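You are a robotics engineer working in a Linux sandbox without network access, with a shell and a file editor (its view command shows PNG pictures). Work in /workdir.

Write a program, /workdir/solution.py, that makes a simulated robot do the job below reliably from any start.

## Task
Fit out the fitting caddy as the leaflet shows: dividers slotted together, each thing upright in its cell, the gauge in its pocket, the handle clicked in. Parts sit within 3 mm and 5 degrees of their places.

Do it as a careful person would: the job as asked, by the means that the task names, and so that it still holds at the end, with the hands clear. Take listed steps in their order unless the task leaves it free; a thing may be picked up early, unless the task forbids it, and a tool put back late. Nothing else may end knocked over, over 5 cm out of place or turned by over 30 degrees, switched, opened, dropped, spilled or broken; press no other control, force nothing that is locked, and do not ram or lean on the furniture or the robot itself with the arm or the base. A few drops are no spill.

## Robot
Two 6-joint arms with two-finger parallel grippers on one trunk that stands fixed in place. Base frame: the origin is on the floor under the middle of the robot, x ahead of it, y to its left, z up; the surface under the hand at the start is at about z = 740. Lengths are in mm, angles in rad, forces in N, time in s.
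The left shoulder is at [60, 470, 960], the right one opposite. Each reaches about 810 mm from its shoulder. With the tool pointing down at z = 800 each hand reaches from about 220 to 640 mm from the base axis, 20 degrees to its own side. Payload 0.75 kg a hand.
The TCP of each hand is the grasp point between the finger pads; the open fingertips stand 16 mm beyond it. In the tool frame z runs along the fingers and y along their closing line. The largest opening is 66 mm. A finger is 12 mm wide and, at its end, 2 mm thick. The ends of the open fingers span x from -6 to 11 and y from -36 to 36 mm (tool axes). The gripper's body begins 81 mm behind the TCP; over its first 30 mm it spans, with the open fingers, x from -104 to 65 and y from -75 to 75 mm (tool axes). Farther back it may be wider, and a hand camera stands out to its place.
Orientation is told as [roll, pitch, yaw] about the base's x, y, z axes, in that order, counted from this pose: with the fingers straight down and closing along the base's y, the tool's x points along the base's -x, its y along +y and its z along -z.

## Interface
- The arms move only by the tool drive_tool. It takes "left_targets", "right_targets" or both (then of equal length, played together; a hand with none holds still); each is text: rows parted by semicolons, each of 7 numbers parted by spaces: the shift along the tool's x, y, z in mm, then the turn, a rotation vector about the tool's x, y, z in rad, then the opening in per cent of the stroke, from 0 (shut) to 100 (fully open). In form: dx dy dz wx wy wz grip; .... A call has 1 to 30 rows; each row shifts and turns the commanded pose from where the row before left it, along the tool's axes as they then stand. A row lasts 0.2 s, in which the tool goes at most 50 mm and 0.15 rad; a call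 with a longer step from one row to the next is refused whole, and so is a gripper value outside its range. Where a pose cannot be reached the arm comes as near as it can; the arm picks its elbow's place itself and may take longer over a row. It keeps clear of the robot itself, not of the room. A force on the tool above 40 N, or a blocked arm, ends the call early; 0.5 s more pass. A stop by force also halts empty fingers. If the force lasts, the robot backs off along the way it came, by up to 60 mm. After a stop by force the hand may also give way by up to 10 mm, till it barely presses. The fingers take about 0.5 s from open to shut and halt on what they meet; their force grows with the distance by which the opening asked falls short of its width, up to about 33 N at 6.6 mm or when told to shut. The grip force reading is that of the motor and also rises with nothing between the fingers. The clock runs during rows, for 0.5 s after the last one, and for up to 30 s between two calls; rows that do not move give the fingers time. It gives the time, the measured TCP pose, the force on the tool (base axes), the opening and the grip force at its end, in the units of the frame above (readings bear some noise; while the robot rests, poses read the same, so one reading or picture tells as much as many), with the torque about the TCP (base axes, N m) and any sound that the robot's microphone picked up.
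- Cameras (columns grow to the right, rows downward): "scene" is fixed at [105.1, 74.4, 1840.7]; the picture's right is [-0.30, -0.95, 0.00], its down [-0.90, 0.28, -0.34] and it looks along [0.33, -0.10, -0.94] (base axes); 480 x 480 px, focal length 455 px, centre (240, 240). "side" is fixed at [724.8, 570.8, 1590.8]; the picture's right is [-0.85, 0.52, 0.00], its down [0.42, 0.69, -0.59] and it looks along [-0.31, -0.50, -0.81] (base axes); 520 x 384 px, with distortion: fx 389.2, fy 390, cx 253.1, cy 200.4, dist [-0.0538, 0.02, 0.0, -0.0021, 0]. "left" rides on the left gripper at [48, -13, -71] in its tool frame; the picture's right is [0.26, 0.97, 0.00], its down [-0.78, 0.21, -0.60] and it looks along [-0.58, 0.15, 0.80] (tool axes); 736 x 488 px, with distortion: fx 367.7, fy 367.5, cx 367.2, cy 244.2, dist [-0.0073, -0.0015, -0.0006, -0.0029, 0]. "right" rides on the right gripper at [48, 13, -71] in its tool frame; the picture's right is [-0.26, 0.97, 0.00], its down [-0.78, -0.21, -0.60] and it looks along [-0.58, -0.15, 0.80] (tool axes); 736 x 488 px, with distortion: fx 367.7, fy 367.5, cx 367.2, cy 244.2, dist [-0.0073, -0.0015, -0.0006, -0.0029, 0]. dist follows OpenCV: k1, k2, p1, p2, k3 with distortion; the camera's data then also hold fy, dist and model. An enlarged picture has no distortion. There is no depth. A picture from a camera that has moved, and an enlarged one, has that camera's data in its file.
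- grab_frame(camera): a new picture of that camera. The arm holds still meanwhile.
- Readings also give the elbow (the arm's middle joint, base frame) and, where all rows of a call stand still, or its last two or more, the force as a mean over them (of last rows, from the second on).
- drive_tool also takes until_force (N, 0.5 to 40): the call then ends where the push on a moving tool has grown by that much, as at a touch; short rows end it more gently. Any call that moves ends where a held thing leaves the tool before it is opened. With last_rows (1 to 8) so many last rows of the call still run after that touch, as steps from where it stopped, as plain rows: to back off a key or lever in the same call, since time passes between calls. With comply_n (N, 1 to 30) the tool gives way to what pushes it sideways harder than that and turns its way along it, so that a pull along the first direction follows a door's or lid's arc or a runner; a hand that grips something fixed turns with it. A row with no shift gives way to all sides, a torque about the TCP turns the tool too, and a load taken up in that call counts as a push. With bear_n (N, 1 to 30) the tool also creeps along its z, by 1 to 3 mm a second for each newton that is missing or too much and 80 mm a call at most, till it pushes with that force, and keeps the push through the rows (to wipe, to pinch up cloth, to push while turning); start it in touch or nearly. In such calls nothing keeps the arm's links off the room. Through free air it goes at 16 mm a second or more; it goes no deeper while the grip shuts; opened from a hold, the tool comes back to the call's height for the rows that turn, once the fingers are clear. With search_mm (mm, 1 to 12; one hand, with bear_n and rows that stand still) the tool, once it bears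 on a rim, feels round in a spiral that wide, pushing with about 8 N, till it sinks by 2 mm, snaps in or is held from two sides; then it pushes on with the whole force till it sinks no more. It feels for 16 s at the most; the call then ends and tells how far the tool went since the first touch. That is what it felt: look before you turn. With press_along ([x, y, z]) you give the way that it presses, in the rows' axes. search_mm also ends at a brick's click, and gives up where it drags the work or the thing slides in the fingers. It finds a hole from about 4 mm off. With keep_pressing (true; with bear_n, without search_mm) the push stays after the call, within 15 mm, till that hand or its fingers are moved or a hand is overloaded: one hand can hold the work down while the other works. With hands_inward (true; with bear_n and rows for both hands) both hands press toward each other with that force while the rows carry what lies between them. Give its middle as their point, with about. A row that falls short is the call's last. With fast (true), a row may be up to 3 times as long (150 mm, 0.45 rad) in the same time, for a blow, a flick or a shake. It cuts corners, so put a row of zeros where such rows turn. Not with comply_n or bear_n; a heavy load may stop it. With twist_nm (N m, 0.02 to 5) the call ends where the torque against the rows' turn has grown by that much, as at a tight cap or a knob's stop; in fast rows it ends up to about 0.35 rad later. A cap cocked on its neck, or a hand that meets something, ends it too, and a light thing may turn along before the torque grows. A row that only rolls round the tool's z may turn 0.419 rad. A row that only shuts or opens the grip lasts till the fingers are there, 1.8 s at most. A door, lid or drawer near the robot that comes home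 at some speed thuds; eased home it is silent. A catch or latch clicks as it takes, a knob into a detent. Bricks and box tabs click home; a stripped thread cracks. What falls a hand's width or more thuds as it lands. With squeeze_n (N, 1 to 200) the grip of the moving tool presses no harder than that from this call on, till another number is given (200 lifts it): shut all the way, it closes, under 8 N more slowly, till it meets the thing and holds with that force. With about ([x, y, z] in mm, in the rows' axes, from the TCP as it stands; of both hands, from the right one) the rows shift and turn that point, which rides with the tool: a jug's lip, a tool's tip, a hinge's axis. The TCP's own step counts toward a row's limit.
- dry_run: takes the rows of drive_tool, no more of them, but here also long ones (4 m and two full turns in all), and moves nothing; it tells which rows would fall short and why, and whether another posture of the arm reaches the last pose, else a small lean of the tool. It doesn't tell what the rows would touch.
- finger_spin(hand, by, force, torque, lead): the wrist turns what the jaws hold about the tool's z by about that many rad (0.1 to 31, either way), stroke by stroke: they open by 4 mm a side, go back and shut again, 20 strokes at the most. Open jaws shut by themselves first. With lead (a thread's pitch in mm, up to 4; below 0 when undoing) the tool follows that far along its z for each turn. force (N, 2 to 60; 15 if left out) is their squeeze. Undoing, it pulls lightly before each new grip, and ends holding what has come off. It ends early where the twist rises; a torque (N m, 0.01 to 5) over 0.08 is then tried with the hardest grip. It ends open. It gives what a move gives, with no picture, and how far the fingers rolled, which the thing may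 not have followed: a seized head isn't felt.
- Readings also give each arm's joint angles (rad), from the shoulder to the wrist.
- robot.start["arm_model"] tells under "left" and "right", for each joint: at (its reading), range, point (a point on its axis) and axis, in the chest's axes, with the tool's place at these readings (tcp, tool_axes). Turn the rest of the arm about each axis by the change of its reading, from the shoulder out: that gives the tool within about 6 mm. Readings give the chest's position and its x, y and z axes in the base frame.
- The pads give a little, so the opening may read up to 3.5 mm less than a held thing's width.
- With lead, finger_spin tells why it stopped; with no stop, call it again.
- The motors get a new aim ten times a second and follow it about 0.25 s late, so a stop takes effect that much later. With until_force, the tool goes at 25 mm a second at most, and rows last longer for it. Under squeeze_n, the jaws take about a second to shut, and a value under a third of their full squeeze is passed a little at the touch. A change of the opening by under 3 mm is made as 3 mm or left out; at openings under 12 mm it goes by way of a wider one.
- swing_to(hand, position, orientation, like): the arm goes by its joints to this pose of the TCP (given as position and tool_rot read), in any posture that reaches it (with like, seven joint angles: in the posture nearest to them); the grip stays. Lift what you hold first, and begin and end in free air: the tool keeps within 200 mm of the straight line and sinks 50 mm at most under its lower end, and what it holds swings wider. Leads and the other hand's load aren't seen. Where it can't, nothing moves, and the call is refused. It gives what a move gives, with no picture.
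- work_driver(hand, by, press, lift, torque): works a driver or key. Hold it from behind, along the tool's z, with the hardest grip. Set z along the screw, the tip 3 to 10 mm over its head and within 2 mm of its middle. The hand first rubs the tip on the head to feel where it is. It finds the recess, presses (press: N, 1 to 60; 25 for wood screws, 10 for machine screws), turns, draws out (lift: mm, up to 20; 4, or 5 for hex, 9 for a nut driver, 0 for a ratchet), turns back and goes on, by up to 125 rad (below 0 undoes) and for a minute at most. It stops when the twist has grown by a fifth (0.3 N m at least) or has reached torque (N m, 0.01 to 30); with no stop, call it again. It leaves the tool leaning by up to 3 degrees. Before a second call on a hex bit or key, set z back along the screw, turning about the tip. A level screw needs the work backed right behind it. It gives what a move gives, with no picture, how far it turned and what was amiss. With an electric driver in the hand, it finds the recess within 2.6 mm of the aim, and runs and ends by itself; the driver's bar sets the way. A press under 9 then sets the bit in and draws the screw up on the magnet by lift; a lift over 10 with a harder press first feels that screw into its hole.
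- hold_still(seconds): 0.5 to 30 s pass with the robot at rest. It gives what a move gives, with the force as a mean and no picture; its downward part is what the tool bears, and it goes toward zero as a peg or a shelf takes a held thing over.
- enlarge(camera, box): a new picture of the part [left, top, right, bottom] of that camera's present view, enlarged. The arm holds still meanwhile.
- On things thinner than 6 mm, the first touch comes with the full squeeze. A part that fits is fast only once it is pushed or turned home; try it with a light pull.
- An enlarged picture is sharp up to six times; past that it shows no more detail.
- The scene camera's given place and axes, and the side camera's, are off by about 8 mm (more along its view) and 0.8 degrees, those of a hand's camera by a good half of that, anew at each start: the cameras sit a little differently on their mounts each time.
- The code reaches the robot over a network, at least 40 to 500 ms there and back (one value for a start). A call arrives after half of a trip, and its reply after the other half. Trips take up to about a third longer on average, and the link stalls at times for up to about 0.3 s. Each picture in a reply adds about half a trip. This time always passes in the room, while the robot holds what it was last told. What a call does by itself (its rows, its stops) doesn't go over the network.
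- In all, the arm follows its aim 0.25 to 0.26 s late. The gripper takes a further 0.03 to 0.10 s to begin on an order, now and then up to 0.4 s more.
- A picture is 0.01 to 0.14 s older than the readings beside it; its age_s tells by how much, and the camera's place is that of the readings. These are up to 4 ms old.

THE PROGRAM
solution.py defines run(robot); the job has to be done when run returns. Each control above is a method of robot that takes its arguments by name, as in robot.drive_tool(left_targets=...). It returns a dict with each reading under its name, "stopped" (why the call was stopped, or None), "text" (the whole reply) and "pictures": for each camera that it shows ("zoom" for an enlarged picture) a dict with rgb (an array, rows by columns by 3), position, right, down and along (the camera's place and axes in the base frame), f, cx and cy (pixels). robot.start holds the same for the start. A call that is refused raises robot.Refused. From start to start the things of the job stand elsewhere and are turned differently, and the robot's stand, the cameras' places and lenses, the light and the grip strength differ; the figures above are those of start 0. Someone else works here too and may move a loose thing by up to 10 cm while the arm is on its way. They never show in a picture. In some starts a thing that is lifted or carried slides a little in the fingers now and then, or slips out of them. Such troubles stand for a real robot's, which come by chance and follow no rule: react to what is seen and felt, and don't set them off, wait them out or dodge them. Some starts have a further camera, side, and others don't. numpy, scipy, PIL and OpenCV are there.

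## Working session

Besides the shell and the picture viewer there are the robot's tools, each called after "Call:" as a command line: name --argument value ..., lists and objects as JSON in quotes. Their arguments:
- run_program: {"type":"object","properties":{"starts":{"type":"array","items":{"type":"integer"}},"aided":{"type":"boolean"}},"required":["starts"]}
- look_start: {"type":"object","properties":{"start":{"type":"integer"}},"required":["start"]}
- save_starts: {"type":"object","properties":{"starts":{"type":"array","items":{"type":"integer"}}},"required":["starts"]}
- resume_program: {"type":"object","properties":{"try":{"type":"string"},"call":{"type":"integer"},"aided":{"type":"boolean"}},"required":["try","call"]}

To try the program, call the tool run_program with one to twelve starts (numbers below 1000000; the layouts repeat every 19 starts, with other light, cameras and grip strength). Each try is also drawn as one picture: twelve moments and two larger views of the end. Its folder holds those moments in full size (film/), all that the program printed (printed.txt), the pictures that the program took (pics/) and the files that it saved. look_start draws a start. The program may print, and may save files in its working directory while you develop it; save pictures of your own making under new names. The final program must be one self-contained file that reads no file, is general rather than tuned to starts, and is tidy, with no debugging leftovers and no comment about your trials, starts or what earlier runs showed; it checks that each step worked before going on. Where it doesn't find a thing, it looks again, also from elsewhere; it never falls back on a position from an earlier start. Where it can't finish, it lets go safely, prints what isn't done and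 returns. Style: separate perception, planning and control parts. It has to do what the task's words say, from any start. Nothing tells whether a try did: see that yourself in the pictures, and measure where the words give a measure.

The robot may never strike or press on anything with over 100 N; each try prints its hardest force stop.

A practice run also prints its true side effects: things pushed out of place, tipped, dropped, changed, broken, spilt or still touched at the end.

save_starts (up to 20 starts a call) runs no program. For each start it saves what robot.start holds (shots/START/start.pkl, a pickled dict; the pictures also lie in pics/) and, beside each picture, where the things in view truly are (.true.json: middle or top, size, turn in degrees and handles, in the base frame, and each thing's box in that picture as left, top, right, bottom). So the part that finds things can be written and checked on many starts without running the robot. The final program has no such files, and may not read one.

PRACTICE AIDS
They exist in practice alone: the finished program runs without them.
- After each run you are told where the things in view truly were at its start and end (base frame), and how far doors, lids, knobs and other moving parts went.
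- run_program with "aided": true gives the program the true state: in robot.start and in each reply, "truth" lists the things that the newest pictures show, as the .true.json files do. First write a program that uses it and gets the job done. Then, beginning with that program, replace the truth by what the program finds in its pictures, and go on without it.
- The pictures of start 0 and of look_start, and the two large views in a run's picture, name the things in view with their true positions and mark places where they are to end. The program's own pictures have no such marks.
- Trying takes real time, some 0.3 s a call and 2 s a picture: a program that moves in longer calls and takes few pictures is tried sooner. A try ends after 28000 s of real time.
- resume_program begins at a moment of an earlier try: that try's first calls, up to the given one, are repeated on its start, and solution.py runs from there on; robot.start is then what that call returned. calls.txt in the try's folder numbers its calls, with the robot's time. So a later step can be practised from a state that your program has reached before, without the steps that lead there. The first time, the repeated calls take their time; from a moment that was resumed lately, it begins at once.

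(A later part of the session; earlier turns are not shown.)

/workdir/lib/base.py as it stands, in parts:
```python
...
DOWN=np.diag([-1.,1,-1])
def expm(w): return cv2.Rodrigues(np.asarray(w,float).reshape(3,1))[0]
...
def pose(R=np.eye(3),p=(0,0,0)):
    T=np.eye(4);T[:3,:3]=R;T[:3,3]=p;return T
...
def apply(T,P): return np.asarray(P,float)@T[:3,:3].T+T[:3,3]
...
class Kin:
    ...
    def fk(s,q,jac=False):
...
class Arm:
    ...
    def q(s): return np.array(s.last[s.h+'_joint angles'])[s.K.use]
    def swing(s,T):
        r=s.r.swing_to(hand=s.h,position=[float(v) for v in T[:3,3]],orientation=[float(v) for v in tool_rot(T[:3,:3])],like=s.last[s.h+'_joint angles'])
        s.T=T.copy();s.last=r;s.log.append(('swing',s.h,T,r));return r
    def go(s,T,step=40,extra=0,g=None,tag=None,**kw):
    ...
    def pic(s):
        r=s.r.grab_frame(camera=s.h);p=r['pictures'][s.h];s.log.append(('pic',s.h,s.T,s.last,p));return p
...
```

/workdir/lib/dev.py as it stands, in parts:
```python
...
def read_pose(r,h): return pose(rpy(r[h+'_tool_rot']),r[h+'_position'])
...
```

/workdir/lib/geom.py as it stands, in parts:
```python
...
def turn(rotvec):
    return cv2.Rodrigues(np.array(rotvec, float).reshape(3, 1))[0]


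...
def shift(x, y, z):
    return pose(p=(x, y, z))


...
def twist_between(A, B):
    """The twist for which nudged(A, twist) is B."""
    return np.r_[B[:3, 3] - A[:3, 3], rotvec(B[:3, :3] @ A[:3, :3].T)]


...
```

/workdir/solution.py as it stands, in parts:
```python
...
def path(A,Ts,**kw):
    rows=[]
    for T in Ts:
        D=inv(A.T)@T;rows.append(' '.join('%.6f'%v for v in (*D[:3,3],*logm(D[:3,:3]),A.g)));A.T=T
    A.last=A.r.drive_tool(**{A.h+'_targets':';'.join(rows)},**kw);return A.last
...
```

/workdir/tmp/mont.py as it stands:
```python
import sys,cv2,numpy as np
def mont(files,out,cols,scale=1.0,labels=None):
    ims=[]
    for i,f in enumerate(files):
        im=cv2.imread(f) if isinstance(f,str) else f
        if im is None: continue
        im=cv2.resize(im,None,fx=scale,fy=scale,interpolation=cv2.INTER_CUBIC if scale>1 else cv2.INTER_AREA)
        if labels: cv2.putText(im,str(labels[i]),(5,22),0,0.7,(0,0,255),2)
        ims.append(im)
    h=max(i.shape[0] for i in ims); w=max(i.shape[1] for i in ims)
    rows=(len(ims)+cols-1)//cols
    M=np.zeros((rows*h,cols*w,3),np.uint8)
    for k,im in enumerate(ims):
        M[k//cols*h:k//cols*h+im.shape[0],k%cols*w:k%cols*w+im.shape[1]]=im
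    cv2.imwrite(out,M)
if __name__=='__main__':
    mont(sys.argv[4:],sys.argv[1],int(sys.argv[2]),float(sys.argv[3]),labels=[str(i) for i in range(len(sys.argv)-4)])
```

```bash
cd /workdir; cat lib/base.py lib/dev.py solution.py; cat tmp/ds.py tmp/t_find.py tmp/showlog.py
```

```text
import numpy as np, cv2, pickle, time
from scipy.spatial.transform import Rotation as Rot
np.set_printoptions(precision=3,suppress=True,linewidth=200)
DOWN=np.diag([-1.,1,-1])
def expm(w): return cv2.Rodrigues(np.asarray(w,float).reshape(3,1))[0]
def logm(R): return Rot.from_matrix(R).as_rotvec()
def rx(a): return expm([a,0,0])
def ry(a): return expm([0,a,0])
def rz(a): return expm([0,0,a])
def pose(R=np.eye(3),p=(0,0,0)):
    T=np.eye(4);T[:3,:3]=R;T[:3,3]=p;return T
def inv(T): return pose(T[:3,:3].T,-T[:3,:3].T@T[:3,3])
def apply(T,P): return np.asarray(P,float)@T[:3,:3].T+T[:3,3]
def rpy(r): return rz(r[2])@ry(r[1])@rx(r[0])@DOWN
def ortho(M):
    U,_,V=np.linalg.svd(M);return U@V
def read_pose(r,h): return pose(rpy(r[h+'_tool_rot']),r[h+'_position'])
class Kin:
    def __init__(s,start,h):
        m=start['arm_model'][h];s.use=[0,1,3,4,5,6]
        c=np.array([0,0,960.])
        s.at=np.array(m['at'])[s.use];s.rng=np.array(m['range'])[s.use]
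        s.pt=np.array(m['point'])[s.use]+c;a=np.array(m['axis'])[s.use];s.ax=a/np.linalg.norm(a,axis=1)[:,None]
        s.T0=pose(ortho(np.array(m['tool_axes']).T),np.array(m['tcp'])+c)
    def fk(s,q,jac=False):
        T=np.eye(4);A=[];P=[]
        for i in range(6):
            A.append(T[:3,:3]@s.ax[i]);P.append(apply(T,s.pt[i]))
            R=expm(s.ax[i]*(q[i]-s.at[i]));T=T@pose(R,s.pt[i]-R@s.pt[i])
        T=T@s.T0
        if not jac: return T
        A=np.array(A);P=np.array(P)
        return T,np.vstack([np.cross(A,T[:3,3]-P).T,A.T])
    def ik(s,T,q,n=60):
        q=np.array(q,float);W=np.array([1,1,1,200,200,200.])
        for _ in range(n):
            F,J=s.fk(q,True)
            e=np.r_[T[:3,3]-F[:3,3],logm(T[:3,:3]@F[:3,:3].T)]*W
            if np.abs(e).max()<0.003: break
            J=J*W[:,None]
            d=np.linalg.solve(J.T@J+np.eye(6)*(1+0.1*e@e),J.T@e)
            q=np.clip(q+d*min(1,0.4/np.abs(d).max()),s.rng[:,0],s.rng[:,1])
        return q,np.abs(e).max()
def tool_rot(R):
    return Rot.from_matrix(R@DOWN).as_euler('xyz')
class Cam:
    def __init__(s,p):
        s.rgb=p.get('rgb');s.T=pose(ortho(np.array([p['right'],p['down'],p['along']]).T),p['position'])
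        s.fx=p['f'];s.fy=p.get('fy',p['f']);s.cx=p['cx'];s.cy=p['cy'];s.dist=np.array(p.get('dist',np.zeros(5)),float)
    def pix(s,Pc):
        x=Pc[...,0]/Pc[...,2];y=Pc[...,1]/Pc[...,2];k1,k2,p1,p2,k3=s.dist;r=x*x+y*y
        g=1+r*(k1+r*(k2+r*k3))
        return np.stack([s.fx*(x*g+2*p1*x*y+p2*(r+2*x*x))+s.cx-.5,s.fy*(y*g+p1*(r+2*y*y)+2*p2*x*y)+s.cy-.5],-1)
    def project(s,P): return s.pix(apply(inv(s.T),P))
    def ray(s,uv):
        uv=np.asarray(uv,float).reshape(-1,1,2)+.5
        n=cv2.undistortPoints(uv,np.array([[s.fx,0,s.cx],[0,s.fy,s.cy],[0,0,1]]),s.dist)[:,0]
        return np.c_[n,np.ones(len(n))]@s.T[:3,:3].T
    def on_plane(s,uv,z):
        d=s.ray(uv);return s.T[:3,3]+d*((z-s.T[2,3])/d[:,2:3])
def load_pic(path):
    import json
    p=json.load(open(path[:-4]+'.json'));p['rgb']=cv2.imread(path)[...,::-1].copy();return p
class Arm:
    def __init__(s,robot,h,log):
        s.r=robot;s.h=h;s.last=robot.start;s.K=Kin(robot.start,h);s.log=log
        s.T=read_pose(robot.start,h);s.g=100
    def q(s): return np.array(s.last[s.h+'_joint angles'])[s.K.use]
    def swing(s,T):
        r=s.r.swing_to(hand=s.h,position=[float(v) for v in T[:3,3]],orientation=[float(v) for v in tool_rot(T[:3,:3])],like=s.last[s.h+'_joint angles'])
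        s.T=T.copy();s.last=r;s.log.append(('swing',s.h,T,r));return r
    def go(s,T,step=40,extra=0,g=None,tag=None,**kw):
        if g is not None: s.g=g
        D=inv(s.T)@T;w=logm(D[:3,:3])
        n=int(max(1,np.ceil(np.linalg.norm(D[:3,3])/step),np.ceil(np.linalg.norm(w)/0.14)))
        rows=[' '.join('%.6f'%v for v in (*(expm(w*k/n).T@D[:3,3]/n),*(w/n),s.g)) for k in range(n)]+['0 0 0 0 0 0 %g'%s.g]*extra
        r=s.r.drive_tool(**{s.h+'_targets':';'.join(rows)},**kw)
        s.T=T.copy();s.last=r;s.log.append(('go',s.h,T,r))
        M=read_pose(r,s.h)
        if tag is not None or r['stopped']: print(tag,'cmd',T[:3,3].round(1),'err',(M[:3,3]-T[:3,3]).round(1),np.degrees(logm(M[:3,:3]@T[:3,:3].T)).round(2),r[s.h+'_ft_force'],r[s.h+'_finger_gap'],r['stopped'])
        return r
    def pic(s):
        r=s.r.grab_frame(camera=s.h);p=r['pictures'][s.h];s.log.append(('pic',s.h,s.T,s.last,p));return p
def zoom_on(robot,name,cam,P,half,log=None):
    c=Cam(cam);uv=c.project(np.array(P,float));h,w=cam['rgb'].shape[:2]
    hx=half;hy=half*h/w
    x=np.clip(uv[0],hx,w-hx);y=np.clip(uv[1],hy,h-hy)
    p=robot.enlarge(camera=name,box=[int(x-hx),int(y-hy),int(x+hx),int(y+hy)])['pictures']['zoom']
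    if log is not None: log.append(('zoom',name,p))
    return p
import sys,pickle,time,glob,json
sys.path.insert(0,'/workdir/tmp')
from find import *
from mont import mont
np.set_printoptions(precision=2,suppress=True,linewidth=200)
def rpy(r): return turn(Z*r[2])@turn(Y*r[1])@turn(X*r[0])@DOWN
def read_pose(r,h): return pose(rpy(r[h+'_tool_rot']),r[h+'_position'])
def draw(fit,view,scale=1,gamma=0.75):
    im=(255*(view.rgb[...,::-1]/255.)**gamma).astype(np.uint8)
    im[view.hidden>0]//=2
    im=cv2.resize(im,None,fx=scale,fy=scale,interpolation=cv2.INTER_CUBIC)
    for e in fit.edges:
        if e.view is not view: continue
        m=e.match(e.offsets(),1.3)[1]/e.weight
        for u,k in zip(view.project(apply(e.body.T,e.local)),m):
            cv2.circle(im,tuple((((u+.5)*scale-.5)*16).astype(int)),int(16*(1+.2*scale)),(0,255,0) if k>.45 else (0,255,255) if k>.15 else (0,0,255),-1,cv2.LINE_AA,4)
    return im
def shape_step(fits,build,par,keys,sig=2.0,blur=1.5):
    """One Gauss-Newton step on shape parameters. build(par, body) -> solids or None."""
    n=len(keys);H=np.eye(n)/sig**2;g=np.zeros(n)
    for f in fits:
        f.refine((blur,))
        k=len(f.state);A=np.zeros((k+n,k+n));b=np.zeros(k+n);A[:k,:k]=np.eye(k);b[:k]=-f.state
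        for e in f.edges:
            J=np.zeros((e.count,k+n));J[:,:k]=f.slopes(e)
            s0=build(par,e.body)
            if s0 is not None:
                eye=apply(inv(e.body.T),e.view.p)
                def pts(sol):
                    E=np.concatenate([s.segments(eye) for s in sol])
                    return e.view.project(apply(e.body.T,E[e.line,0]+(E[e.line,1]-E[e.line,0])*e.part[:,None])),len(E)
                p0,l0=pts(s0)
                for i,key in enumerate(keys):
                    p1,l1=pts(cached(build,{**par,key:par[key]+1e-3},e.body))
                    if l1==l0: J[:,k+i]=np.clip(((p1-p0)*e.normal).sum(1)/1e-3,-40,40)
            r,w=e.match(e.offsets(),blur);w=w*f.STIFFNESS/blur**2
            A+=(J.T*w)@J;b+=(J.T*w)@r
        S=A[k:,:k]@np.linalg.inv(A[:k,:k]);H+=A[k:,k:]-S@A[:k,k:];g+=b[k:]-S@b[:k]
    d=np.linalg.solve(H,g);sd=np.sqrt(np.diag(np.linalg.inv(H)))
    for key,v in zip(keys,d): par[key]+=v
    for f in fits:
        for b in f.bodies:
            s=build(par,b)
            if s is not None: b.set_solids(s)
    return ' '.join('%s=%.2f(%.2f)'%(k,par[k],s) for k,s in zip(keys,sd))
_c={}
def cached(build,par,body):
    key=(build,tuple(par.items()),body.name)
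    if key not in _c: _c[key]=build(par,body)
    return _c[key]
import sys;sys.path.insert(0,'/workdir/lib')
from base import *
def path(A,Ts,**kw):
    rows=[]
    for T in Ts:
        D=inv(A.T)@T;rows.append(' '.join('%.6f'%v for v in (*D[:3,3],*logm(D[:3,:3]),A.g)));A.T=T
    A.last=A.r.drive_tool(**{A.h+'_targets':';'.join(rows)},**kw);return A.last
def run(robot):
    LOG=[]
    L=Arm(robot,'left',LOG);R=Arm(robot,'right',LOG)
    R.swing(pose(rz(1.2)@DOWN,[130,-260,1080]))
    T=pose(rz(np.radians(-45))@ry(np.radians(-15))@DOWN,[385,110,900])
    L.swing(T);q0=L.K.ik(T,L.q())[0];rng=np.random.default_rng(0)
    band=np.array([3,14,9,5,5,4])*1e-3
    for v in range(6):
        E=[]
        for i in range(16):
            q=q0+rng.normal(size=6)*[.012,.025,.025,.02,.02,.02];a=q-.035
            L.go(L.K.fk(a)) if v<2 else 0
            if v==0: qs=[q]
            if v==1: qs=[a+(q-a)*k/12 for k in range(1,13)]
            if v==2: qs=[q+band*(-1)**k*4*(1-k/16) for k in range(17)]
            if v==3: qs=[q+band*(-1)**(k//2)*2.5*(1-(k//2)/10) for k in range(21)]
            if v==4: qs=[q+band*(-1)**k*2.5*(1-k/28) for k in range(29)]
            if v==5: qs=[q+band*(-1)**k*3*(1-k/6) for k in range(7)]
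            path(L,[L.K.fk(x) for x in qs]);E.append(L.q()-q)
        E=np.array(E)*1e3;print(v,E.mean(0).round(1),E.std(0).round(1))
    # touch the table
    L.g=0
    for uf in (3,8):
        L.swing(pose(rz(-.3)@DOWN,[400,620,800]));L.go(pose(rz(-.3)@DOWN,[400,620,775]),tag='pre')
        r=L.go(pose(rz(-.3)@DOWN,[400,620,735]),step=2,until_force=uf,tag='touch');print(r['text'][:700] if uf==3 else r['left_position'])
        for k in range(2):
            r=path(L,[L.T]);print('still',r['left_position'],r['left_ft_force'])
        r=path(L,[pose(p=(0,0,20))@L.T]);print('up20',r['left_position'],r['left_ft_force'])
        r=path(L,[pose(p=(0,0,20))@L.T]);print('up20',r['left_position'],r['left_ft_force'])
        r=path(L,[pose(p=(0,0,-20))@L.T]);print('down20',r['left_position'],r['left_tool_rot'])
    L.swing(pose(rz(-.3)@DOWN,[400,620,800]))
    for z in range(775,738,-3): L.go(pose(rz(-.3)@DOWN,[400,620,z]),tag='z')
    L.swing(pose(rz(-.3)@DOWN,[400,620,800]))
import sys;sys.path.insert(0,'/workdir/lib')
from dev import *
def survey(n): return pickle.load(open(glob.glob(f'/workdir/runs/00[789]_start{n}/log.pkl')[0],'rb'))
def scene_views(n):
    L=survey(n);fr=[e[-1] for e in L if e[0]=='frame'][0];sc=Frame(camera_pose(fr))
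    return L,sc,[View(fr,sc)]+[View(e[-1],sc) for e in L if e[0]=='zoom']
def unfeat(im): return np.ascontiguousarray((np.exp(im@np.linalg.inv(np.array([[0.3, 1, 0], [0.5, -1, 1], [0.2, 0, -1]])))-14).clip(0,255).astype(np.uint8)[...,::-1])
import sys;sys.path.insert(0,'tmp')
from ds import *
from tr import truth
out={}
for n in eval(sys.argv[1]):
    K=Kit();L,sc,V=scene_views(n);t=time.time();known=[];o=[]
    for p in [K.caddy,K.rack,K.stand]+K.things:
        bs=[p]+[b for b in K.steps if b.parent is p]
        c=search(bs,V,known);o.append('%.2f/%.2f'%(c,(search.trials+[0])[1]));known+=bs
    T=truth(n%19);P=np.array([t['centre'][:2] for t in T]);mine=[apply(b.T,(0,-5,0) if b is K.caddy else (0,0,0))[:2] for b in [K.caddy]+K.plates+K.things[:9]]
    D=np.array([m-P[norm(P-m,axis=1).argmin()] for m in mine]);
    print(n,' '.join(o).replace('0.','.'),round(time.time()-t,1),np.median(D,0).round(),abs(D-np.median(D,0)).max().round(),round(wrap(yaw_of(K.caddy.T)-T[0]['yaw']*DEG)/DEG,1) if T[0]['name']=='fitting caddy' else '')
    out[n]={b.name:b.T for b in K.parts}
pickle.dump(out,open('tmp/found%s.pkl'%sys.argv[2],'wb'))
import sys;sys.path.insert(0,'lib')
from dev import *
L=pickle.load(open(sys.argv[1]+'/log.pkl','rb'))
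P=[e[-1]['rgb'][...,::-1] for e in L if e[0] in('pic','zoom','frame')]
idx=eval(sys.argv[2]);idx=[i for i in idx if i<len(P)];print(len(P))
mont([P[i] for i in idx],'tmp/a.png',int(sys.argv[3]),float(sys.argv[4]),idx)
```

View /workdir/start0/pics/000_scene.png

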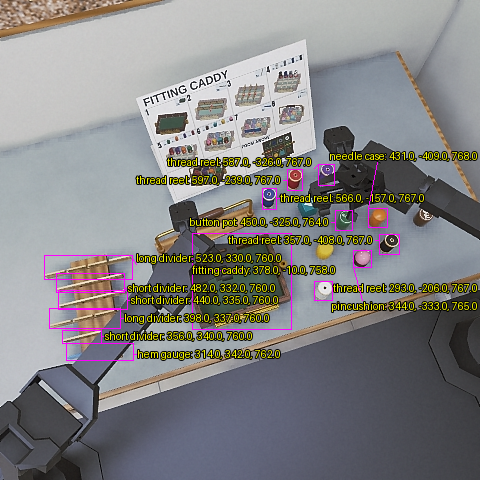

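View /workdir/start0/pics/000_side.png

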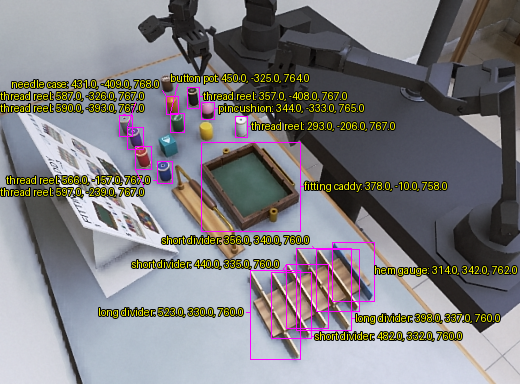

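```bash
cd /workdir; python - <<'E'
s=open('solution.py').read()
s=s.replace("for v in range(6):","for v in (0,2,3,4,5):").replace("band*(-1)**k*4*(1-k/16)","band*(-1)**k*2.0*(1-k/16)").replace("*2.5*(1-(k//2)/10)","*1.8*(1-(k//2)/10)").replace("*2.5*(1-k/28)","*1.8*(1-k/28)").replace("*3*(1-k/6)","*2*(1-k/6)")
open('solution.py','w').write(s)
E
```

```text
(no output)
```

Call:
run_program --starts '[19]'

```text
start 19: the program crashed; ended at 55 s after 41 calls; force stops 0; side effects: none; picture: runs/012_start19/film.png
truly, at the start (base frame, mm): fitting caddy middle [378.0, -10.0, 758.0], turned -90.0 degrees; long divider middle [398.0, 337.0, 760.0], turned -93.0 degrees; long divider middle [523.0, 330.0, 760.0], turned -93.0 degrees; short divider middle [356.0, 340.0, 760.0], turned -93.0 degrees; short divider middle [440.0, 335.0, 760.0], turned -93.0 degrees; short divider middle [482.0, 332.0, 760.0], turned -93.0 degrees; hem gauge middle [314.0, 342.0, 762.0], turned -93.0 degrees; thread reel middle [357.0, -408.0, 767.0], turned -155.0 degrees; thread reel middle [566.0, -157.0, 767.0], turned -180.0 degrees; thread reel middle [590.0, -393.0, 767.0], turned -130.0 degrees; thread reel middle [293.0, -206.0, 767.0], turned -24.0 degrees; thread reel middle [597.0, -239.0, 767.0], turned -169.0 degrees; thread reel middle [587.0, -326.0, 767.0], turned -128.0 degrees; needle case middle [431.0, -409.0, 768.0], turned -86.0 degrees; button pot middle [450.0, -325.0, 764.0], turned -141.0 degrees; pincushion middle [344.0, -333.0, 765.0], turned 90.0 degrees
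truly, at the end (base frame, mm): fitting caddy middle [378.0, -10.0, 758.0], turned -90.0 degrees; long divider middle [398.0, 337.0, 760.0], turned -93.0 degrees; long divider middle [523.0, 330.0, 760.0], turned -93.0 degrees; short divider middle [356.0, 340.0, 760.0], turned -93.0 degrees; short divider middle [440.0, 335.0, 760.0], turned -93.0 degrees; short divider middle [482.0, 332.0, 760.0], turned -93.0 degrees; hem gauge middle [314.0, 342.0, 762.0], turned -93.0 degrees; thread reel middle [357.0, -408.0, 767.0], turned -155.0 degrees; thread reel middle [566.0, -157.0, 767.0], turned -180.0 degrees; thread reel middle [590.0, -393.0, 767.0], turned -130.0 degrees; thread reel middle [293.0, -206.0, 767.0], turned -24.0 degrees; thread reel middle [597.0, -239.0, 767.0], turned -169.0 degrees; thread reel middle [587.0, -326.0, 767.0], turned -128.0 degrees; needle case middle [431.0, -409.0, 768.0], turned -86.0 degrees; button pot middle [450.0, -325.0, 764.0], turned -141.0 degrees; pincushion middle [344.0, -333.0, 765.0], turned 90.0 degrees
0 [ 0.2  6.4  0.1 -3.8 -3.1 -3.3] [2.1 3.  5.6 2.6 3.9 4.4]
Traceback (most recent call last):
  File "solution.py", line 26, in run
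    path(L,[L.K.fk(x) for x in qs]);E.append(L.q()-q)
    ~~~~^^^^^^^^^^^^^^^^^^^^^^^^^^^
  File "solution.py", line 7, in path
    A.last=A.r.drive_tool(**{A.h+'_targets':';'.join(rows)},**kw);return A.last
           ~~~~~~~~~~~~~~^^^^^^^^^^^^^^^^^^^^^^^^^^^^^^^^^^^^^^^^
Refused: row 1 steps farther than a row can; nothing moved
```

```bash
cd /workdir; python - <<'E'
s=open('solution.py').read()
s=s.replace("L.go(L.K.fk(a)) if v<2 else 0","L.go(L.K.fk(a if v<2 else q))").replace("for v in (0,2,3,4,5):","for v in (2,3,4,5):").replace("range(16)","range(12)")
open('solution.py','w').write(s)
E
```

```text
(no output)
```

Call:
run_program --starts '[19]'

```text
start 19: the program ran to its end; ended at 279 s after 129 calls; force stops 1, the hardest at 43 N; side effects: none; picture: runs/013_start19/film.png
truly, at the start (base frame, mm): fitting caddy middle [378.0, -10.0, 758.0], turned -90.0 degrees; long divider middle [398.0, 337.0, 760.0], turned -93.0 degrees; long divider middle [523.0, 330.0, 760.0], turned -93.0 degrees; short divider middle [356.0, 340.0, 760.0], turned -93.0 degrees; short divider middle [440.0, 335.0, 760.0], turned -93.0 degrees; short divider middle [482.0, 332.0, 760.0], turned -93.0 degrees; hem gauge middle [314.0, 342.0, 762.0], turned -93.0 degrees; thread reel middle [357.0, -408.0, 767.0], turned -155.0 degrees; thread reel middle [566.0, -157.0, 767.0], turned -180.0 degrees; thread reel middle [590.0, -393.0, 767.0], turned -130.0 degrees; thread reel middle [293.0, -206.0, 767.0], turned -24.0 degrees; thread reel middle [597.0, -239.0, 767.0], turned -169.0 degrees; thread reel middle [587.0, -326.0, 767.0], turned -128.0 degrees; needle case middle [431.0, -409.0, 768.0], turned -86.0 degrees; button pot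 middle [450.0, -325.0, 764.0], turned -141.0 degrees; pincushion middle [344.0, -333.0, 765.0], turned 90.0 degrees
truly, at the end (base frame, mm): fitting caddy middle [378.0, -10.0, 758.0], turned -90.0 degrees; long divider middle [398.0, 337.0, 760.0], turned -93.0 degrees; long divider middle [523.0, 330.0, 760.0], turned -93.0 degrees; short divider middle [356.0, 340.0, 760.0], turned -93.0 degrees; short divider middle [440.0, 335.0, 760.0], turned -93.0 degrees; short divider middle [482.0, 332.0, 760.0], turned -93.0 degrees; hem gauge middle [314.0, 342.0, 762.0], turned -93.0 degrees; thread reel middle [357.0, -408.0, 767.0], turned -155.0 degrees; thread reel middle [566.0, -157.0, 767.0], turned -180.0 degrees; thread reel middle [590.0, -393.0, 767.0], turned -130.0 degrees; thread reel middle [293.0, -206.0, 767.0], turned -24.0 degrees; thread reel middle [597.0, -239.0, 767.0], turned -169.0 degrees; thread reel middle [587.0, -326.0, 767.0], turned -128.0 degrees; needle case middle [431.0, -409.0, 768.0], turned -86.0 degrees; button pot middle [450.0, -325.0, 764.0], turned -141.0 degrees; pincushion middle [344.0, -333.0, 765.0], turned 90.0 degrees
ot: [-0.002, 0.016, 1.201]
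right_ft_force: [-0.8, 0.4, 0.1]
right_torque: [0.02, -0.05, -0.03]
right_finger_gap: 66.0
right_grip_force: 0.0
right_joint angles: [1.25, -0.445, 0.0, 1.948, 0.0, 1.656, 0.047]
right_elbow: [36.0, -542.1, 1256.0]
left joints allow a turn about the tool's z of: [2.269, -3.665]
chest position: [-0.3, -0.0, 960.1]
chest axes
still [397.3, 618.2, 755.6] [2.6, 1.9, -2.1]
still [397.2, 618.2, 755.6] [2.6, 1.6, -1.2]
up20 [395.4, 617.1, 771.3] [6.3, 3.6, -7.2]
up20 [393.2, 616.3, 789.6] [-1.1, 0.8, -7.3]
down20 [398.0, 618.4, 779.7] [-0.007, 0.009, -0.3]
pre cmd [400. 620. 775.] err [-1.3 -1.1 -1.1] [-0.16  0.47  0.  ] [-1.3, -1.2, 4.4] 0.0 None
touch cmd [400. 620. 735.] err [-1.7 -1.3 20.5] [-0.08  0.32  0.  ] [-1.1, -0.5, 0.4] 0.0 stopped in row 12 (left hand): the force on the tool changed by as much as was asked; the commanded pose now lies on the row's line, as far along as the tool got
[398.3, 618.7, 755.5]
still [398.3, 618.7, 755.5] [0.5, 0.4, -0.4]
still [398.1, 618.6, 755.6] [1.5, 0.6, -0.2]
up20 [395.4, 617.4, 769.5] [6.1, 2.6, -7.3]
up20 [393.7, 616.7, 788.5] [2.6, 1.9, -6.7]
down20 [398.5, 619.0, 778.5] [-0.002, 0.004, -0.3]
z cmd [400. 620. 775.] err [-1.6 -1.5 -1. ] [-0.06  0.2   0.  ] [1.3, -0.5, 3.7] 0.0 None
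z cmd [400. 620. 772.] err [-1.7 -1.3 -1.8] [-0.08  0.32  0.  ] [0.5, 0.3, 4.2] 0.0 None
z cmd [400. 620. 769.] err [-1.6 -1.1 -1.4] [-0.06  0.2   0.  ] [0.6, -0.2, 3.8] 0.0 None
z cmd [400. 620. 766.] err [-1.3 -1.1 -1.7] [-0.06  0.2   0.  ] [0.0, 0.0, 4.0] 0.0 None
z cmd [400. 620. 763.] err [-1.6 -1.3 -1.8] [-0.08  0.32  0.  ] [0.8, 0.0, 4.1] 0.0 None
z cmd [400. 620. 760.] err [-1.9 -1.2 -1.7] [-0.08  0.32  0.  ] [0.9, 0.0, 4.2] 0.0 None
z cmd [400. 620. 757.] err [-1.8 -1.2 -1.3] [-0.06  0.2   0.  ] [1.5, -0.6, 5.0] 0.0 None
z cmd [400. 620. 754.] err [-1.7 -1.1  1.3] [-0.06  0.2   0.  ] [-3.1, -0.9, 12.8] 0.0 None
z cmd [400. 620. 751.] err [-1.5 -0.9  4. ] [0.03 0.11 0.  ] [-5.4, -2.6, 20.5] 0.0 None
z cmd [400. 620. 748.] err [-1.4 -0.8  6.8] [0.03 0.11 0.  ] [-9.6, -3.5, 29.7] 0.0 None
z cmd [400. 620. 745.] err [ 0.4  1.4 10.7] [ 0.22 -0.25  0.  ] [2.4, 0.7, 0.2] 0.0 stopped in row 1 (left hand): the force on the tool passed its limit at 43 N (the readings are from after the stop); the commanded pose is now the measured one
z cmd [400. 620. 742.] err [ 0.4  1.5 13.6] [ 0.32 -0.34 -0.06] [1.8, 1.6, 5.1] 0.0 None
z cmd [400. 620. 739.] err [ 0.6  1.8 16.3] [ 0.41 -0.43 -0.06] [-3.0, -0.4, 15.5] 0.4 None
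```

```bash
cd /workdir; head -c 1500 runs/013_start19/printed.txt
```

```text
2 [-0.3 17.7  8.6  0.5  1.1 -0.3] [1.6 2.  2.3 1.6 2.7 2.8]
3 [ 0.5 15.8  6.8  0.8  1.8 -1.3] [1.6 2.2 3.2 1.7 2.8 3.1]
4 [ 0.7 16.   7.2 -1.3  1.1  0.3] [1.  2.6 1.9 1.9 2.8 3.3]
5 [ 1.2 19.8  7.6 -2.2  0.4  0.1] [1.3 2.9 4.2 1.4 3.8 2.2]
pre cmd [400. 620. 775.] err [-0.8 -0.8 -0.9] [-0.15  0.29  0.12] [0.4, 1.8, 4.2] 0.0 None
touch cmd [400. 620. 735.] err [-2.7 -1.8 20.6] [-0.34  0.83  0.  ] [-0.5, 0.0, -2.0] 0.0 stopped in row 10 (left hand): the force on the tool changed by as much as was asked; the commanded pose now lies on the row's line, as far along as the tool got
t: 254.8
left_position: [397.3, 618.2, 755.6]
left_tool_rot: [-0.01, 0.012, -0.3]
left_ft_force: [-0.5, 0.0, -2.0]
left_torque: [0.04, -0.25, 0.05]
left_finger_gap: 0.0
left_grip_force: 24.3
left_joint angles: [-0.414, 0.489, 0.0, 2.018, -0.002, 0.651, -0.712]
left_elbow: [236.8, 548.0, 1197.0]
right_position: [129.9, -260.6, 1077.0]
right_tool_rot: [-0.002, 0.016, 1.201]
right_ft_force: [-0.8, 0.4, 0.1]
right_torque: [0.02, -0.05, -0.03]
right_finger_gap: 66.0
right_grip_force: 0.0
right_joint angles: [1.25, -0.445, 0.0, 1.948, 0.0, 1.656, 0.047]
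right_elbow: [36.0, -542.1, 1256.0]
left joints allow a turn about the tool's z of: [2.269, -3.665]
chest position: [-0.3, -0.0, 960.1]
chest axes
still [397.3, 618.2, 755.6] [2.6, 1.9, -2.1]
still [397.2, 618.2, 755.6] [2.6, 1.6, -1.2]
up20 [395.4, 617.1, 771.3] [6.3, 3.6, -7.2]
up20 [393.2, 616.3, 789.6] [-1.1, 0.8, -7.3]
down20 [398.0, 618.4, 779.7] [-0.007,
```

```bash
cd /workdir
python - <<'E'
import sys,pickle;sys.path.insert(0,'lib')
from base import *
s=pickle.load(open('shots/3/start.pkl','rb'))
print([k for k in s if not k.startswith(('left','right'))])
for h in('left','right'):
    K=Kin(s,h);T=np.eye(4)
    for i in range(6):
        print(i,apply(T,K.pt[i]).round(1),(T[:3,:3]@K.ax[i]).round(3),K.rng[i])
        R=expm(K.ax[i]*(0-K.at[i]));T=T@pose(R,K.pt[i]-R@K.pt[i])
    print(K.fk(np.zeros(6)))
import glob
for f in sorted(glob.glob('runs/00[1-6]*/log.pkl')):
    L=pickle.load(open(f,'rb'));P=[e for e in L if e[0] in('pic','zoom','frame')]
    print(f,[(i,e[1][0],round(e[3][e[1]+'_finger_gap'])) for i,e in enumerate(P) if e[0]=='pic'][:30])
E
```

```text
['stopped', 'text', 't', 'chest position', 'chest axes', 'pictures', 'arm_model']
0 [ 60. 470. 912.] [ 0.  0. -1.] [-3.054  3.054]
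1 [ 60. 470. 960.] [-0.  1.  0.] [-1.815  1.222]
2 [ 119.6  470.  1260. ] [-0.  1. -0.] [0.035 3.107]
3 [ 119.5  470.  1460. ] [-0. -0. -1.] [-3.054  3.054]
4 [ 119.5  470.  1559.9] [-0.  1.  0.] [-1.833  2.199]
5 [ 119.5  470.  1664.8] [-0. -0. -1.] [-3.054  3.054]
[[   1.       0.001   -0.001  119.394]
 [  -0.001    1.      -0.     469.957]
 [   0.001    0.       1.    1759.663]
 [   0.       0.       0.       1.   ]]
0 [  60.  -470.   911.9] [0. 0. 1.] [-3.054  3.054]
1 [  60. -470.  960.] [0. 1. 0.] [-1.815  1.222]
2 [ 119.5 -470.  1260. ] [ 0.  1. -0.] [0.035 3.107]
3 [ 119.5 -470.  1460. ] [-0. -0.  1.] [-3.054  3.054]
4 [ 119.5 -470.  1560. ] [ 0.  1. -0.] [-1.833  2.199]
5 [ 119.6 -470.  1664.7] [0. 0. 1.] [-3.054  3.054]
[[   1.      -0.001   -0.001  119.443]
 [   0.001    1.       0.    -469.978]
 [   0.001   -0.       1.    1759.741]
 [   0.       0.       0.       1.   ]]
runs/005_start18/log.pkl [(2, 'l', 66), (3, 'l', 66), (6, 'l', 66), (9, 'l', 66), (13, 'l', 66), (16, 'l', 66), (17, 'l', 66), (18, 'l', 66), (19, 'l', 66), (20, 'l', 66), (21, 'l', 66), (22, 'l', 40), (23, 'l', 20), (24, 'l', 4), (25, 'l', 0)]
runs/006_start18/log.pkl [(4, 'r', 66), (5, 'r', 66), (8, 'r', 66), (10, 'r', 66), (12, 'r', 66), (14, 'r', 66), (15, 'r', 66), (16, 'r', 66), (17, 'r', 66), (18, 'l', 66), (20, 'l', 66), (22, 'l', 66), (25, 'l', 66), (27, 'l', 66), (29, 'l', 66), (31, 'l', 66)]
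```

```bash
cd /workdir; python tmp/showlog.py runs/005_start18 "[21,22,24,25]" 2 0.7; cp tmp/a.png tmp/b.png; python tmp/showlog.py runs/006_start18 "[18,19,22,25,27,31]" 3 0.55
```

```text
26
33
```

View /workdir/tmp/b.png

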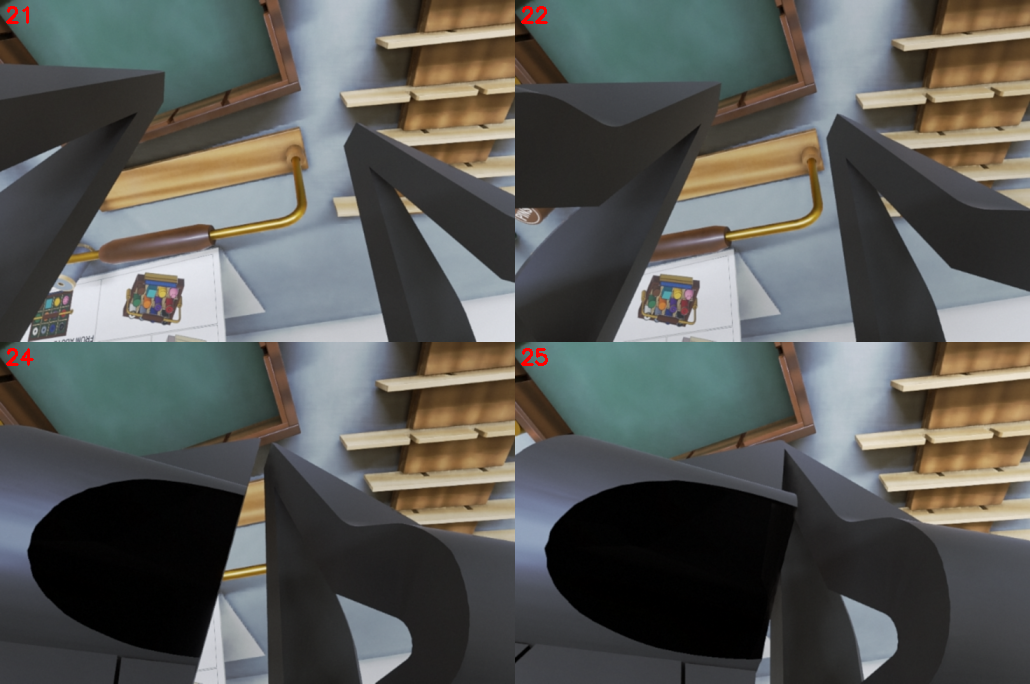

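View /workdir/tmp/a.png

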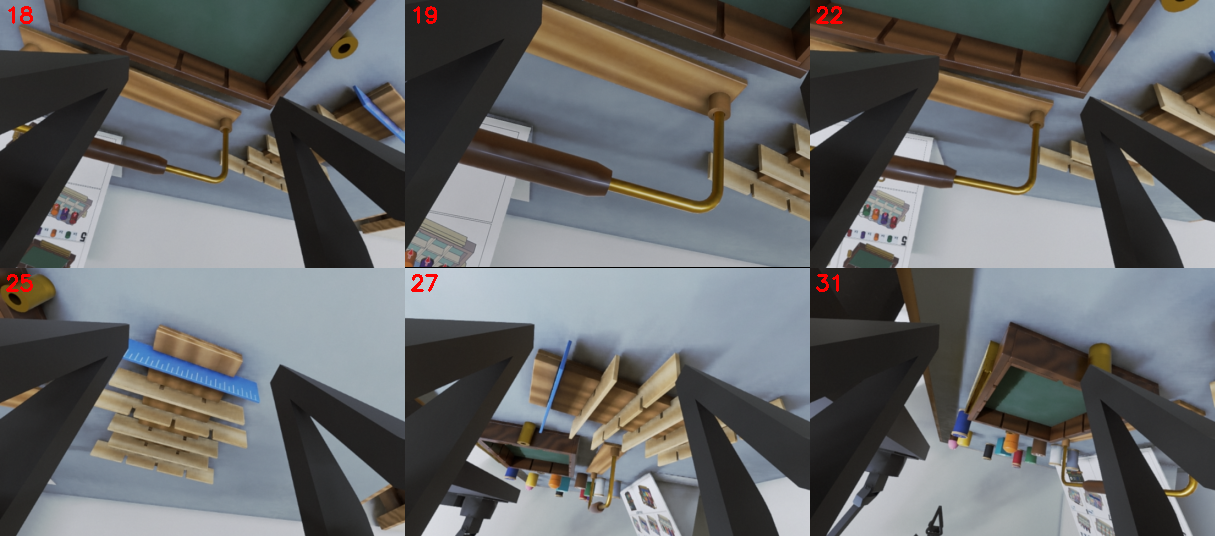

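```bash
cd /workdir; python tmp/showlog.py runs/006_start18 "[4,6,8,10,12,14]" 3 0.6
```

```text
33
```

View /workdir/tmp/a.png

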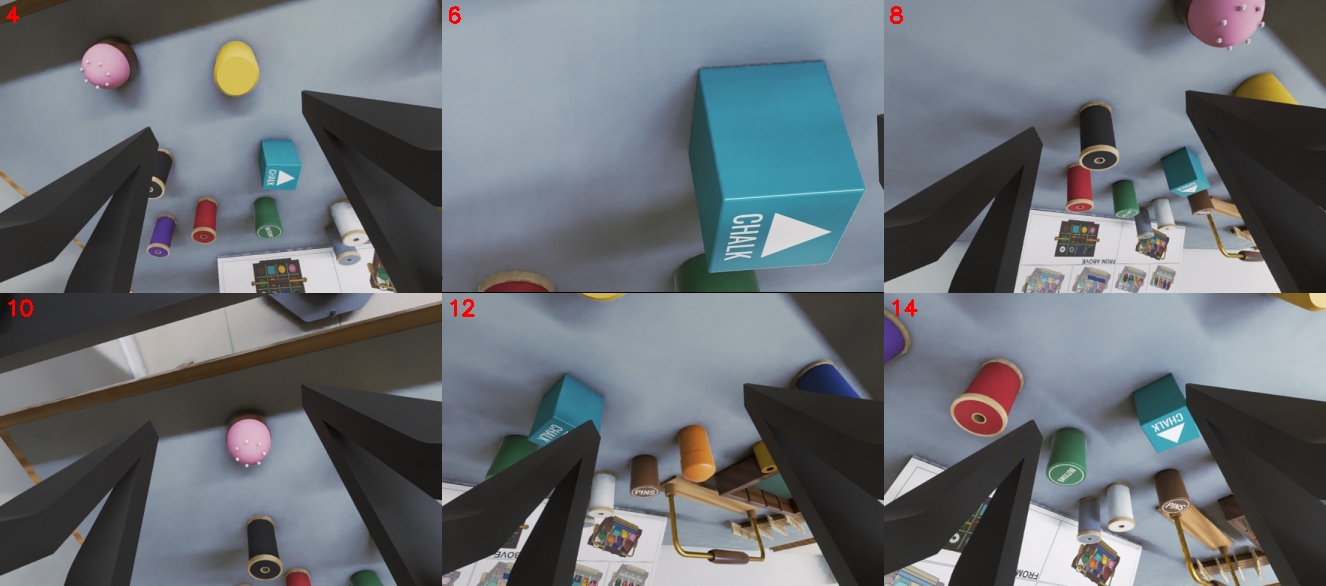

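```bash
cd /workdir; cat > lib/kin.py <<'E'
from find import *

# ======================================================================================
# Models of an arm: its kinematics, the lag of its soft joints, and where its hand truly is.
# ======================================================================================

JOINTS = [0, 1, 3, 4, 5, 6]             # the readings that belong to the six joints
WAIST, SHOULDER, ELBOW, FOREARM, WRIST, ROLL = range(6)


class Kinematics:
    """A waist, two links in an upright plane, and a wrist whose three axes meet."""

    UPPER, FORE, HAND = np.array([59.5, 0, 300]), 300.0, 199.7

    def __init__(self, model, chest):
        self.shoulder = np.add(model['point'][1], chest) * Z + np.multiply(model['point'][0], X + Y)
        self.sense = np.sign(model['axis'][0][2])
        self.limits = np.array(model['range'])[JOINTS]

    def links(self, q):
        """The tool's pose, and a point on each joint's axis with its direction."""
        R, axes = np.eye(3), []
        for angle, axis in zip(q, (self.sense * Z, Y, Y, self.sense * Z, Y, self.sense * Z)):
            axes.append(R @ axis)
            R = R @ turn(axis * angle)
            if len(axes) == 2:
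                elbow = self.shoulder + R @ self.UPPER
        wrist = elbow + self.FORE * self.sense * axes[FOREARM]
        points = [self.shoulder, self.shoulder, elbow, wrist, wrist, wrist]
        return pose(R, wrist + self.HAND * R[:, 2]), np.array(points), np.array(axes)

    def forward(self, q):
        return self.links(q)[0]

    def jacobian(self, q):
        T, points, axes = self.links(q)
        return np.vstack([np.cross(axes, T[:3, 3] - points).T, axes.T])

    def inverse(self, T):
        """The joints for this pose with the elbow up; a pose too far off gets a straight arm."""
        x, y, z = T[:3, 3] - self.HAND * T[:3, 2] - self.shoulder
        upper, kink = norm(self.UPPER), np.arctan2(self.UPPER[0], self.UPPER[2])
        bend = np.arccos(np.clip((x * x + y * y + z * z - upper ** 2 - self.FORE ** 2) / (2 * upper * self.FORE), -1, 1))
        waist = np.arctan2(y, x)
        shoulder = np.arctan2(np.hypot(x, y), z) - np.arctan2(self.FORE * np.sin(bend), upper + self.FORE * np.cos(bend)) - kink
        M = turn(-Y * (shoulder + bend + kink)) @ turn(-Z * waist) @ T[:3, :3]
        return np.array([self.sense * waist, shoulder, bend + kink, self.sense * np.arctan2(M[1, 2], M[0, 2]),
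                         np.arccos(np.clip(M[2, 2], -1, 1)), self.sense * np.arctan2(M[2, 1], -M[2, 0])])

    def ease(self, q):
        """The least angle that is left to a joint's limit, a straight elbow or a straight wrist."""
        return min((q - self.limits[:, 0]).min(), (self.limits[:, 1] - q).min(), q[ELBOW] - 0.42, q[WRIST] - 0.12)

    def levers(self, q):
        """For each joint, the levers (m) of the elbow, the wrist and the tool under gravity."""
        T, points, axes = self.links(q)
        weights = np.array([points[ELBOW], points[WRIST], T[:3, 3]])
        levers = np.einsum('jwk,jk->jw', np.cross(weights - points[:, None], -Z), axes) / 1000
        levers[ELBOW:, 0] = 0
        return levers
E
cat > solution.py <<'E'
import sys;sys.path.insert(0,'/workdir/lib')
from kin import *
import base,pickle
def run(robot):
    LOG=[];D=[]
    A={h:base.Arm(robot,h,LOG) for h in('left','right')}
    K={h:Kinematics(robot.start['arm_model'][h],robot.start['chest position']) for h in A}
    park=lambda h,s:A[h].swing(pose(turn(-Z*1.2*s)@DOWN,[130,260*s,1080]))
    park('right',-1);park('left',1)
    rng=np.random.default_rng(0)
    for h,s in(('left',1),('right',-1)):
        k=K[h];a=A[h];n=0
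        while n<22:
            az=rng.uniform(-1.2,.1)*s;r=rng.uniform(280,700);p=k.shoulder*[1,1,0]+[r*np.cos(az),r*np.sin(az),rng.uniform(900,930)]
            if p[0]>480 or p[0]<260: continue
            T=pose(turn(Z*(az+rng.uniform(-1,1)))@turn(-Y*rng.uniform(0,.6))@DOWN,p);q=k.inverse(T)
            if k.ease(q)<.15 or abs(q[3])>1.5: continue
            n+=1;a.swing(T);d=rng.choice([-1,1],6)
            for sg in(1,-1):
                a.go(k.forward(q-sg*d*.05),step=20);a.go(k.forward(q),step=12);D.append((h,q,sg*d,a.q()-q,k.levers(q),a.last[h+'_ft_force']))
        park(h,s)
    pickle.dump(D,open('fric.pkl','wb'))
    L,R=A['left'],A['right']
    for yaw in (0,1.57):
        L.swing(pose(turn(-Z*yaw)@DOWN,[330,130,900]))
        R.swing(pose(turn(Z*1.57)@turn(-Y*.9)@DOWN,[330,-150,980]));R.pic()
    park('right',-1)
    L.g=0
    for lean,yaw in((-1.0,.3),(1.0,.3+np.pi-.4)):
        Rm=turn(Z*yaw)@turn(Y*lean)@DOWN;z=830
        T=pose(Rm,[520,620,z]) if lean<0 else pose(turn(Z*-2.6)@turn(Y*lean)@DOWN,[520,620,z])
        try: L.swing(T)
        except Exception as e: print(e);continue
        T=T.copy();T[2,3]=738
        r=L.go(T,step=4,until_force=10,tag='lean');print(r['left_position'],r['left_tool_rot'])
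        L.T=base.read_pose(r,'left');L.go(shift(0,0,80)@L.T)
    pickle.dump(LOG,open('log.pkl','wb'))
E
python - <<'E'
import sys,pickle;sys.path.insert(0,'lib')
from dev import *
from kin import *
s=pickle.load(open('shots/3/start.pkl','rb'))
for h in('left','right'):
    k=Kinematics(s['arm_model'][h],s['chest position']);q=np.array(s[h+'_joint angles'])[JOINTS];print(k.shoulder,twist_between(k.forward(q),read_pose(s,h))*[1,1,1,1e3,1e3,1e3],(k.inverse(k.forward(q+.3))-q),k.levers(q).ravel())
E
```

```text
[ 60.  470.  960.2] [ 0.07  0.43  0.19 -0.5  -0.02  0.69] [0.3 0.3 0.3 0.3 0.3 0.3] [ 0.    0.    0.    0.15  0.45  0.45  0.    0.3   0.29  0.    0.   -0.    0.    0.   -0.    0.    0.    0.  ]
[  60.  -470.   960.2] [ 0.01  0.58 -0.44  0.28 -1.48  2.06] [0.3 0.3 0.3 0.3 0.3 0.3] [ 0.    0.    0.    0.12  0.42  0.42  0.    0.3   0.3   0.    0.   -0.    0.    0.   -0.    0.    0.    0.  ]
```

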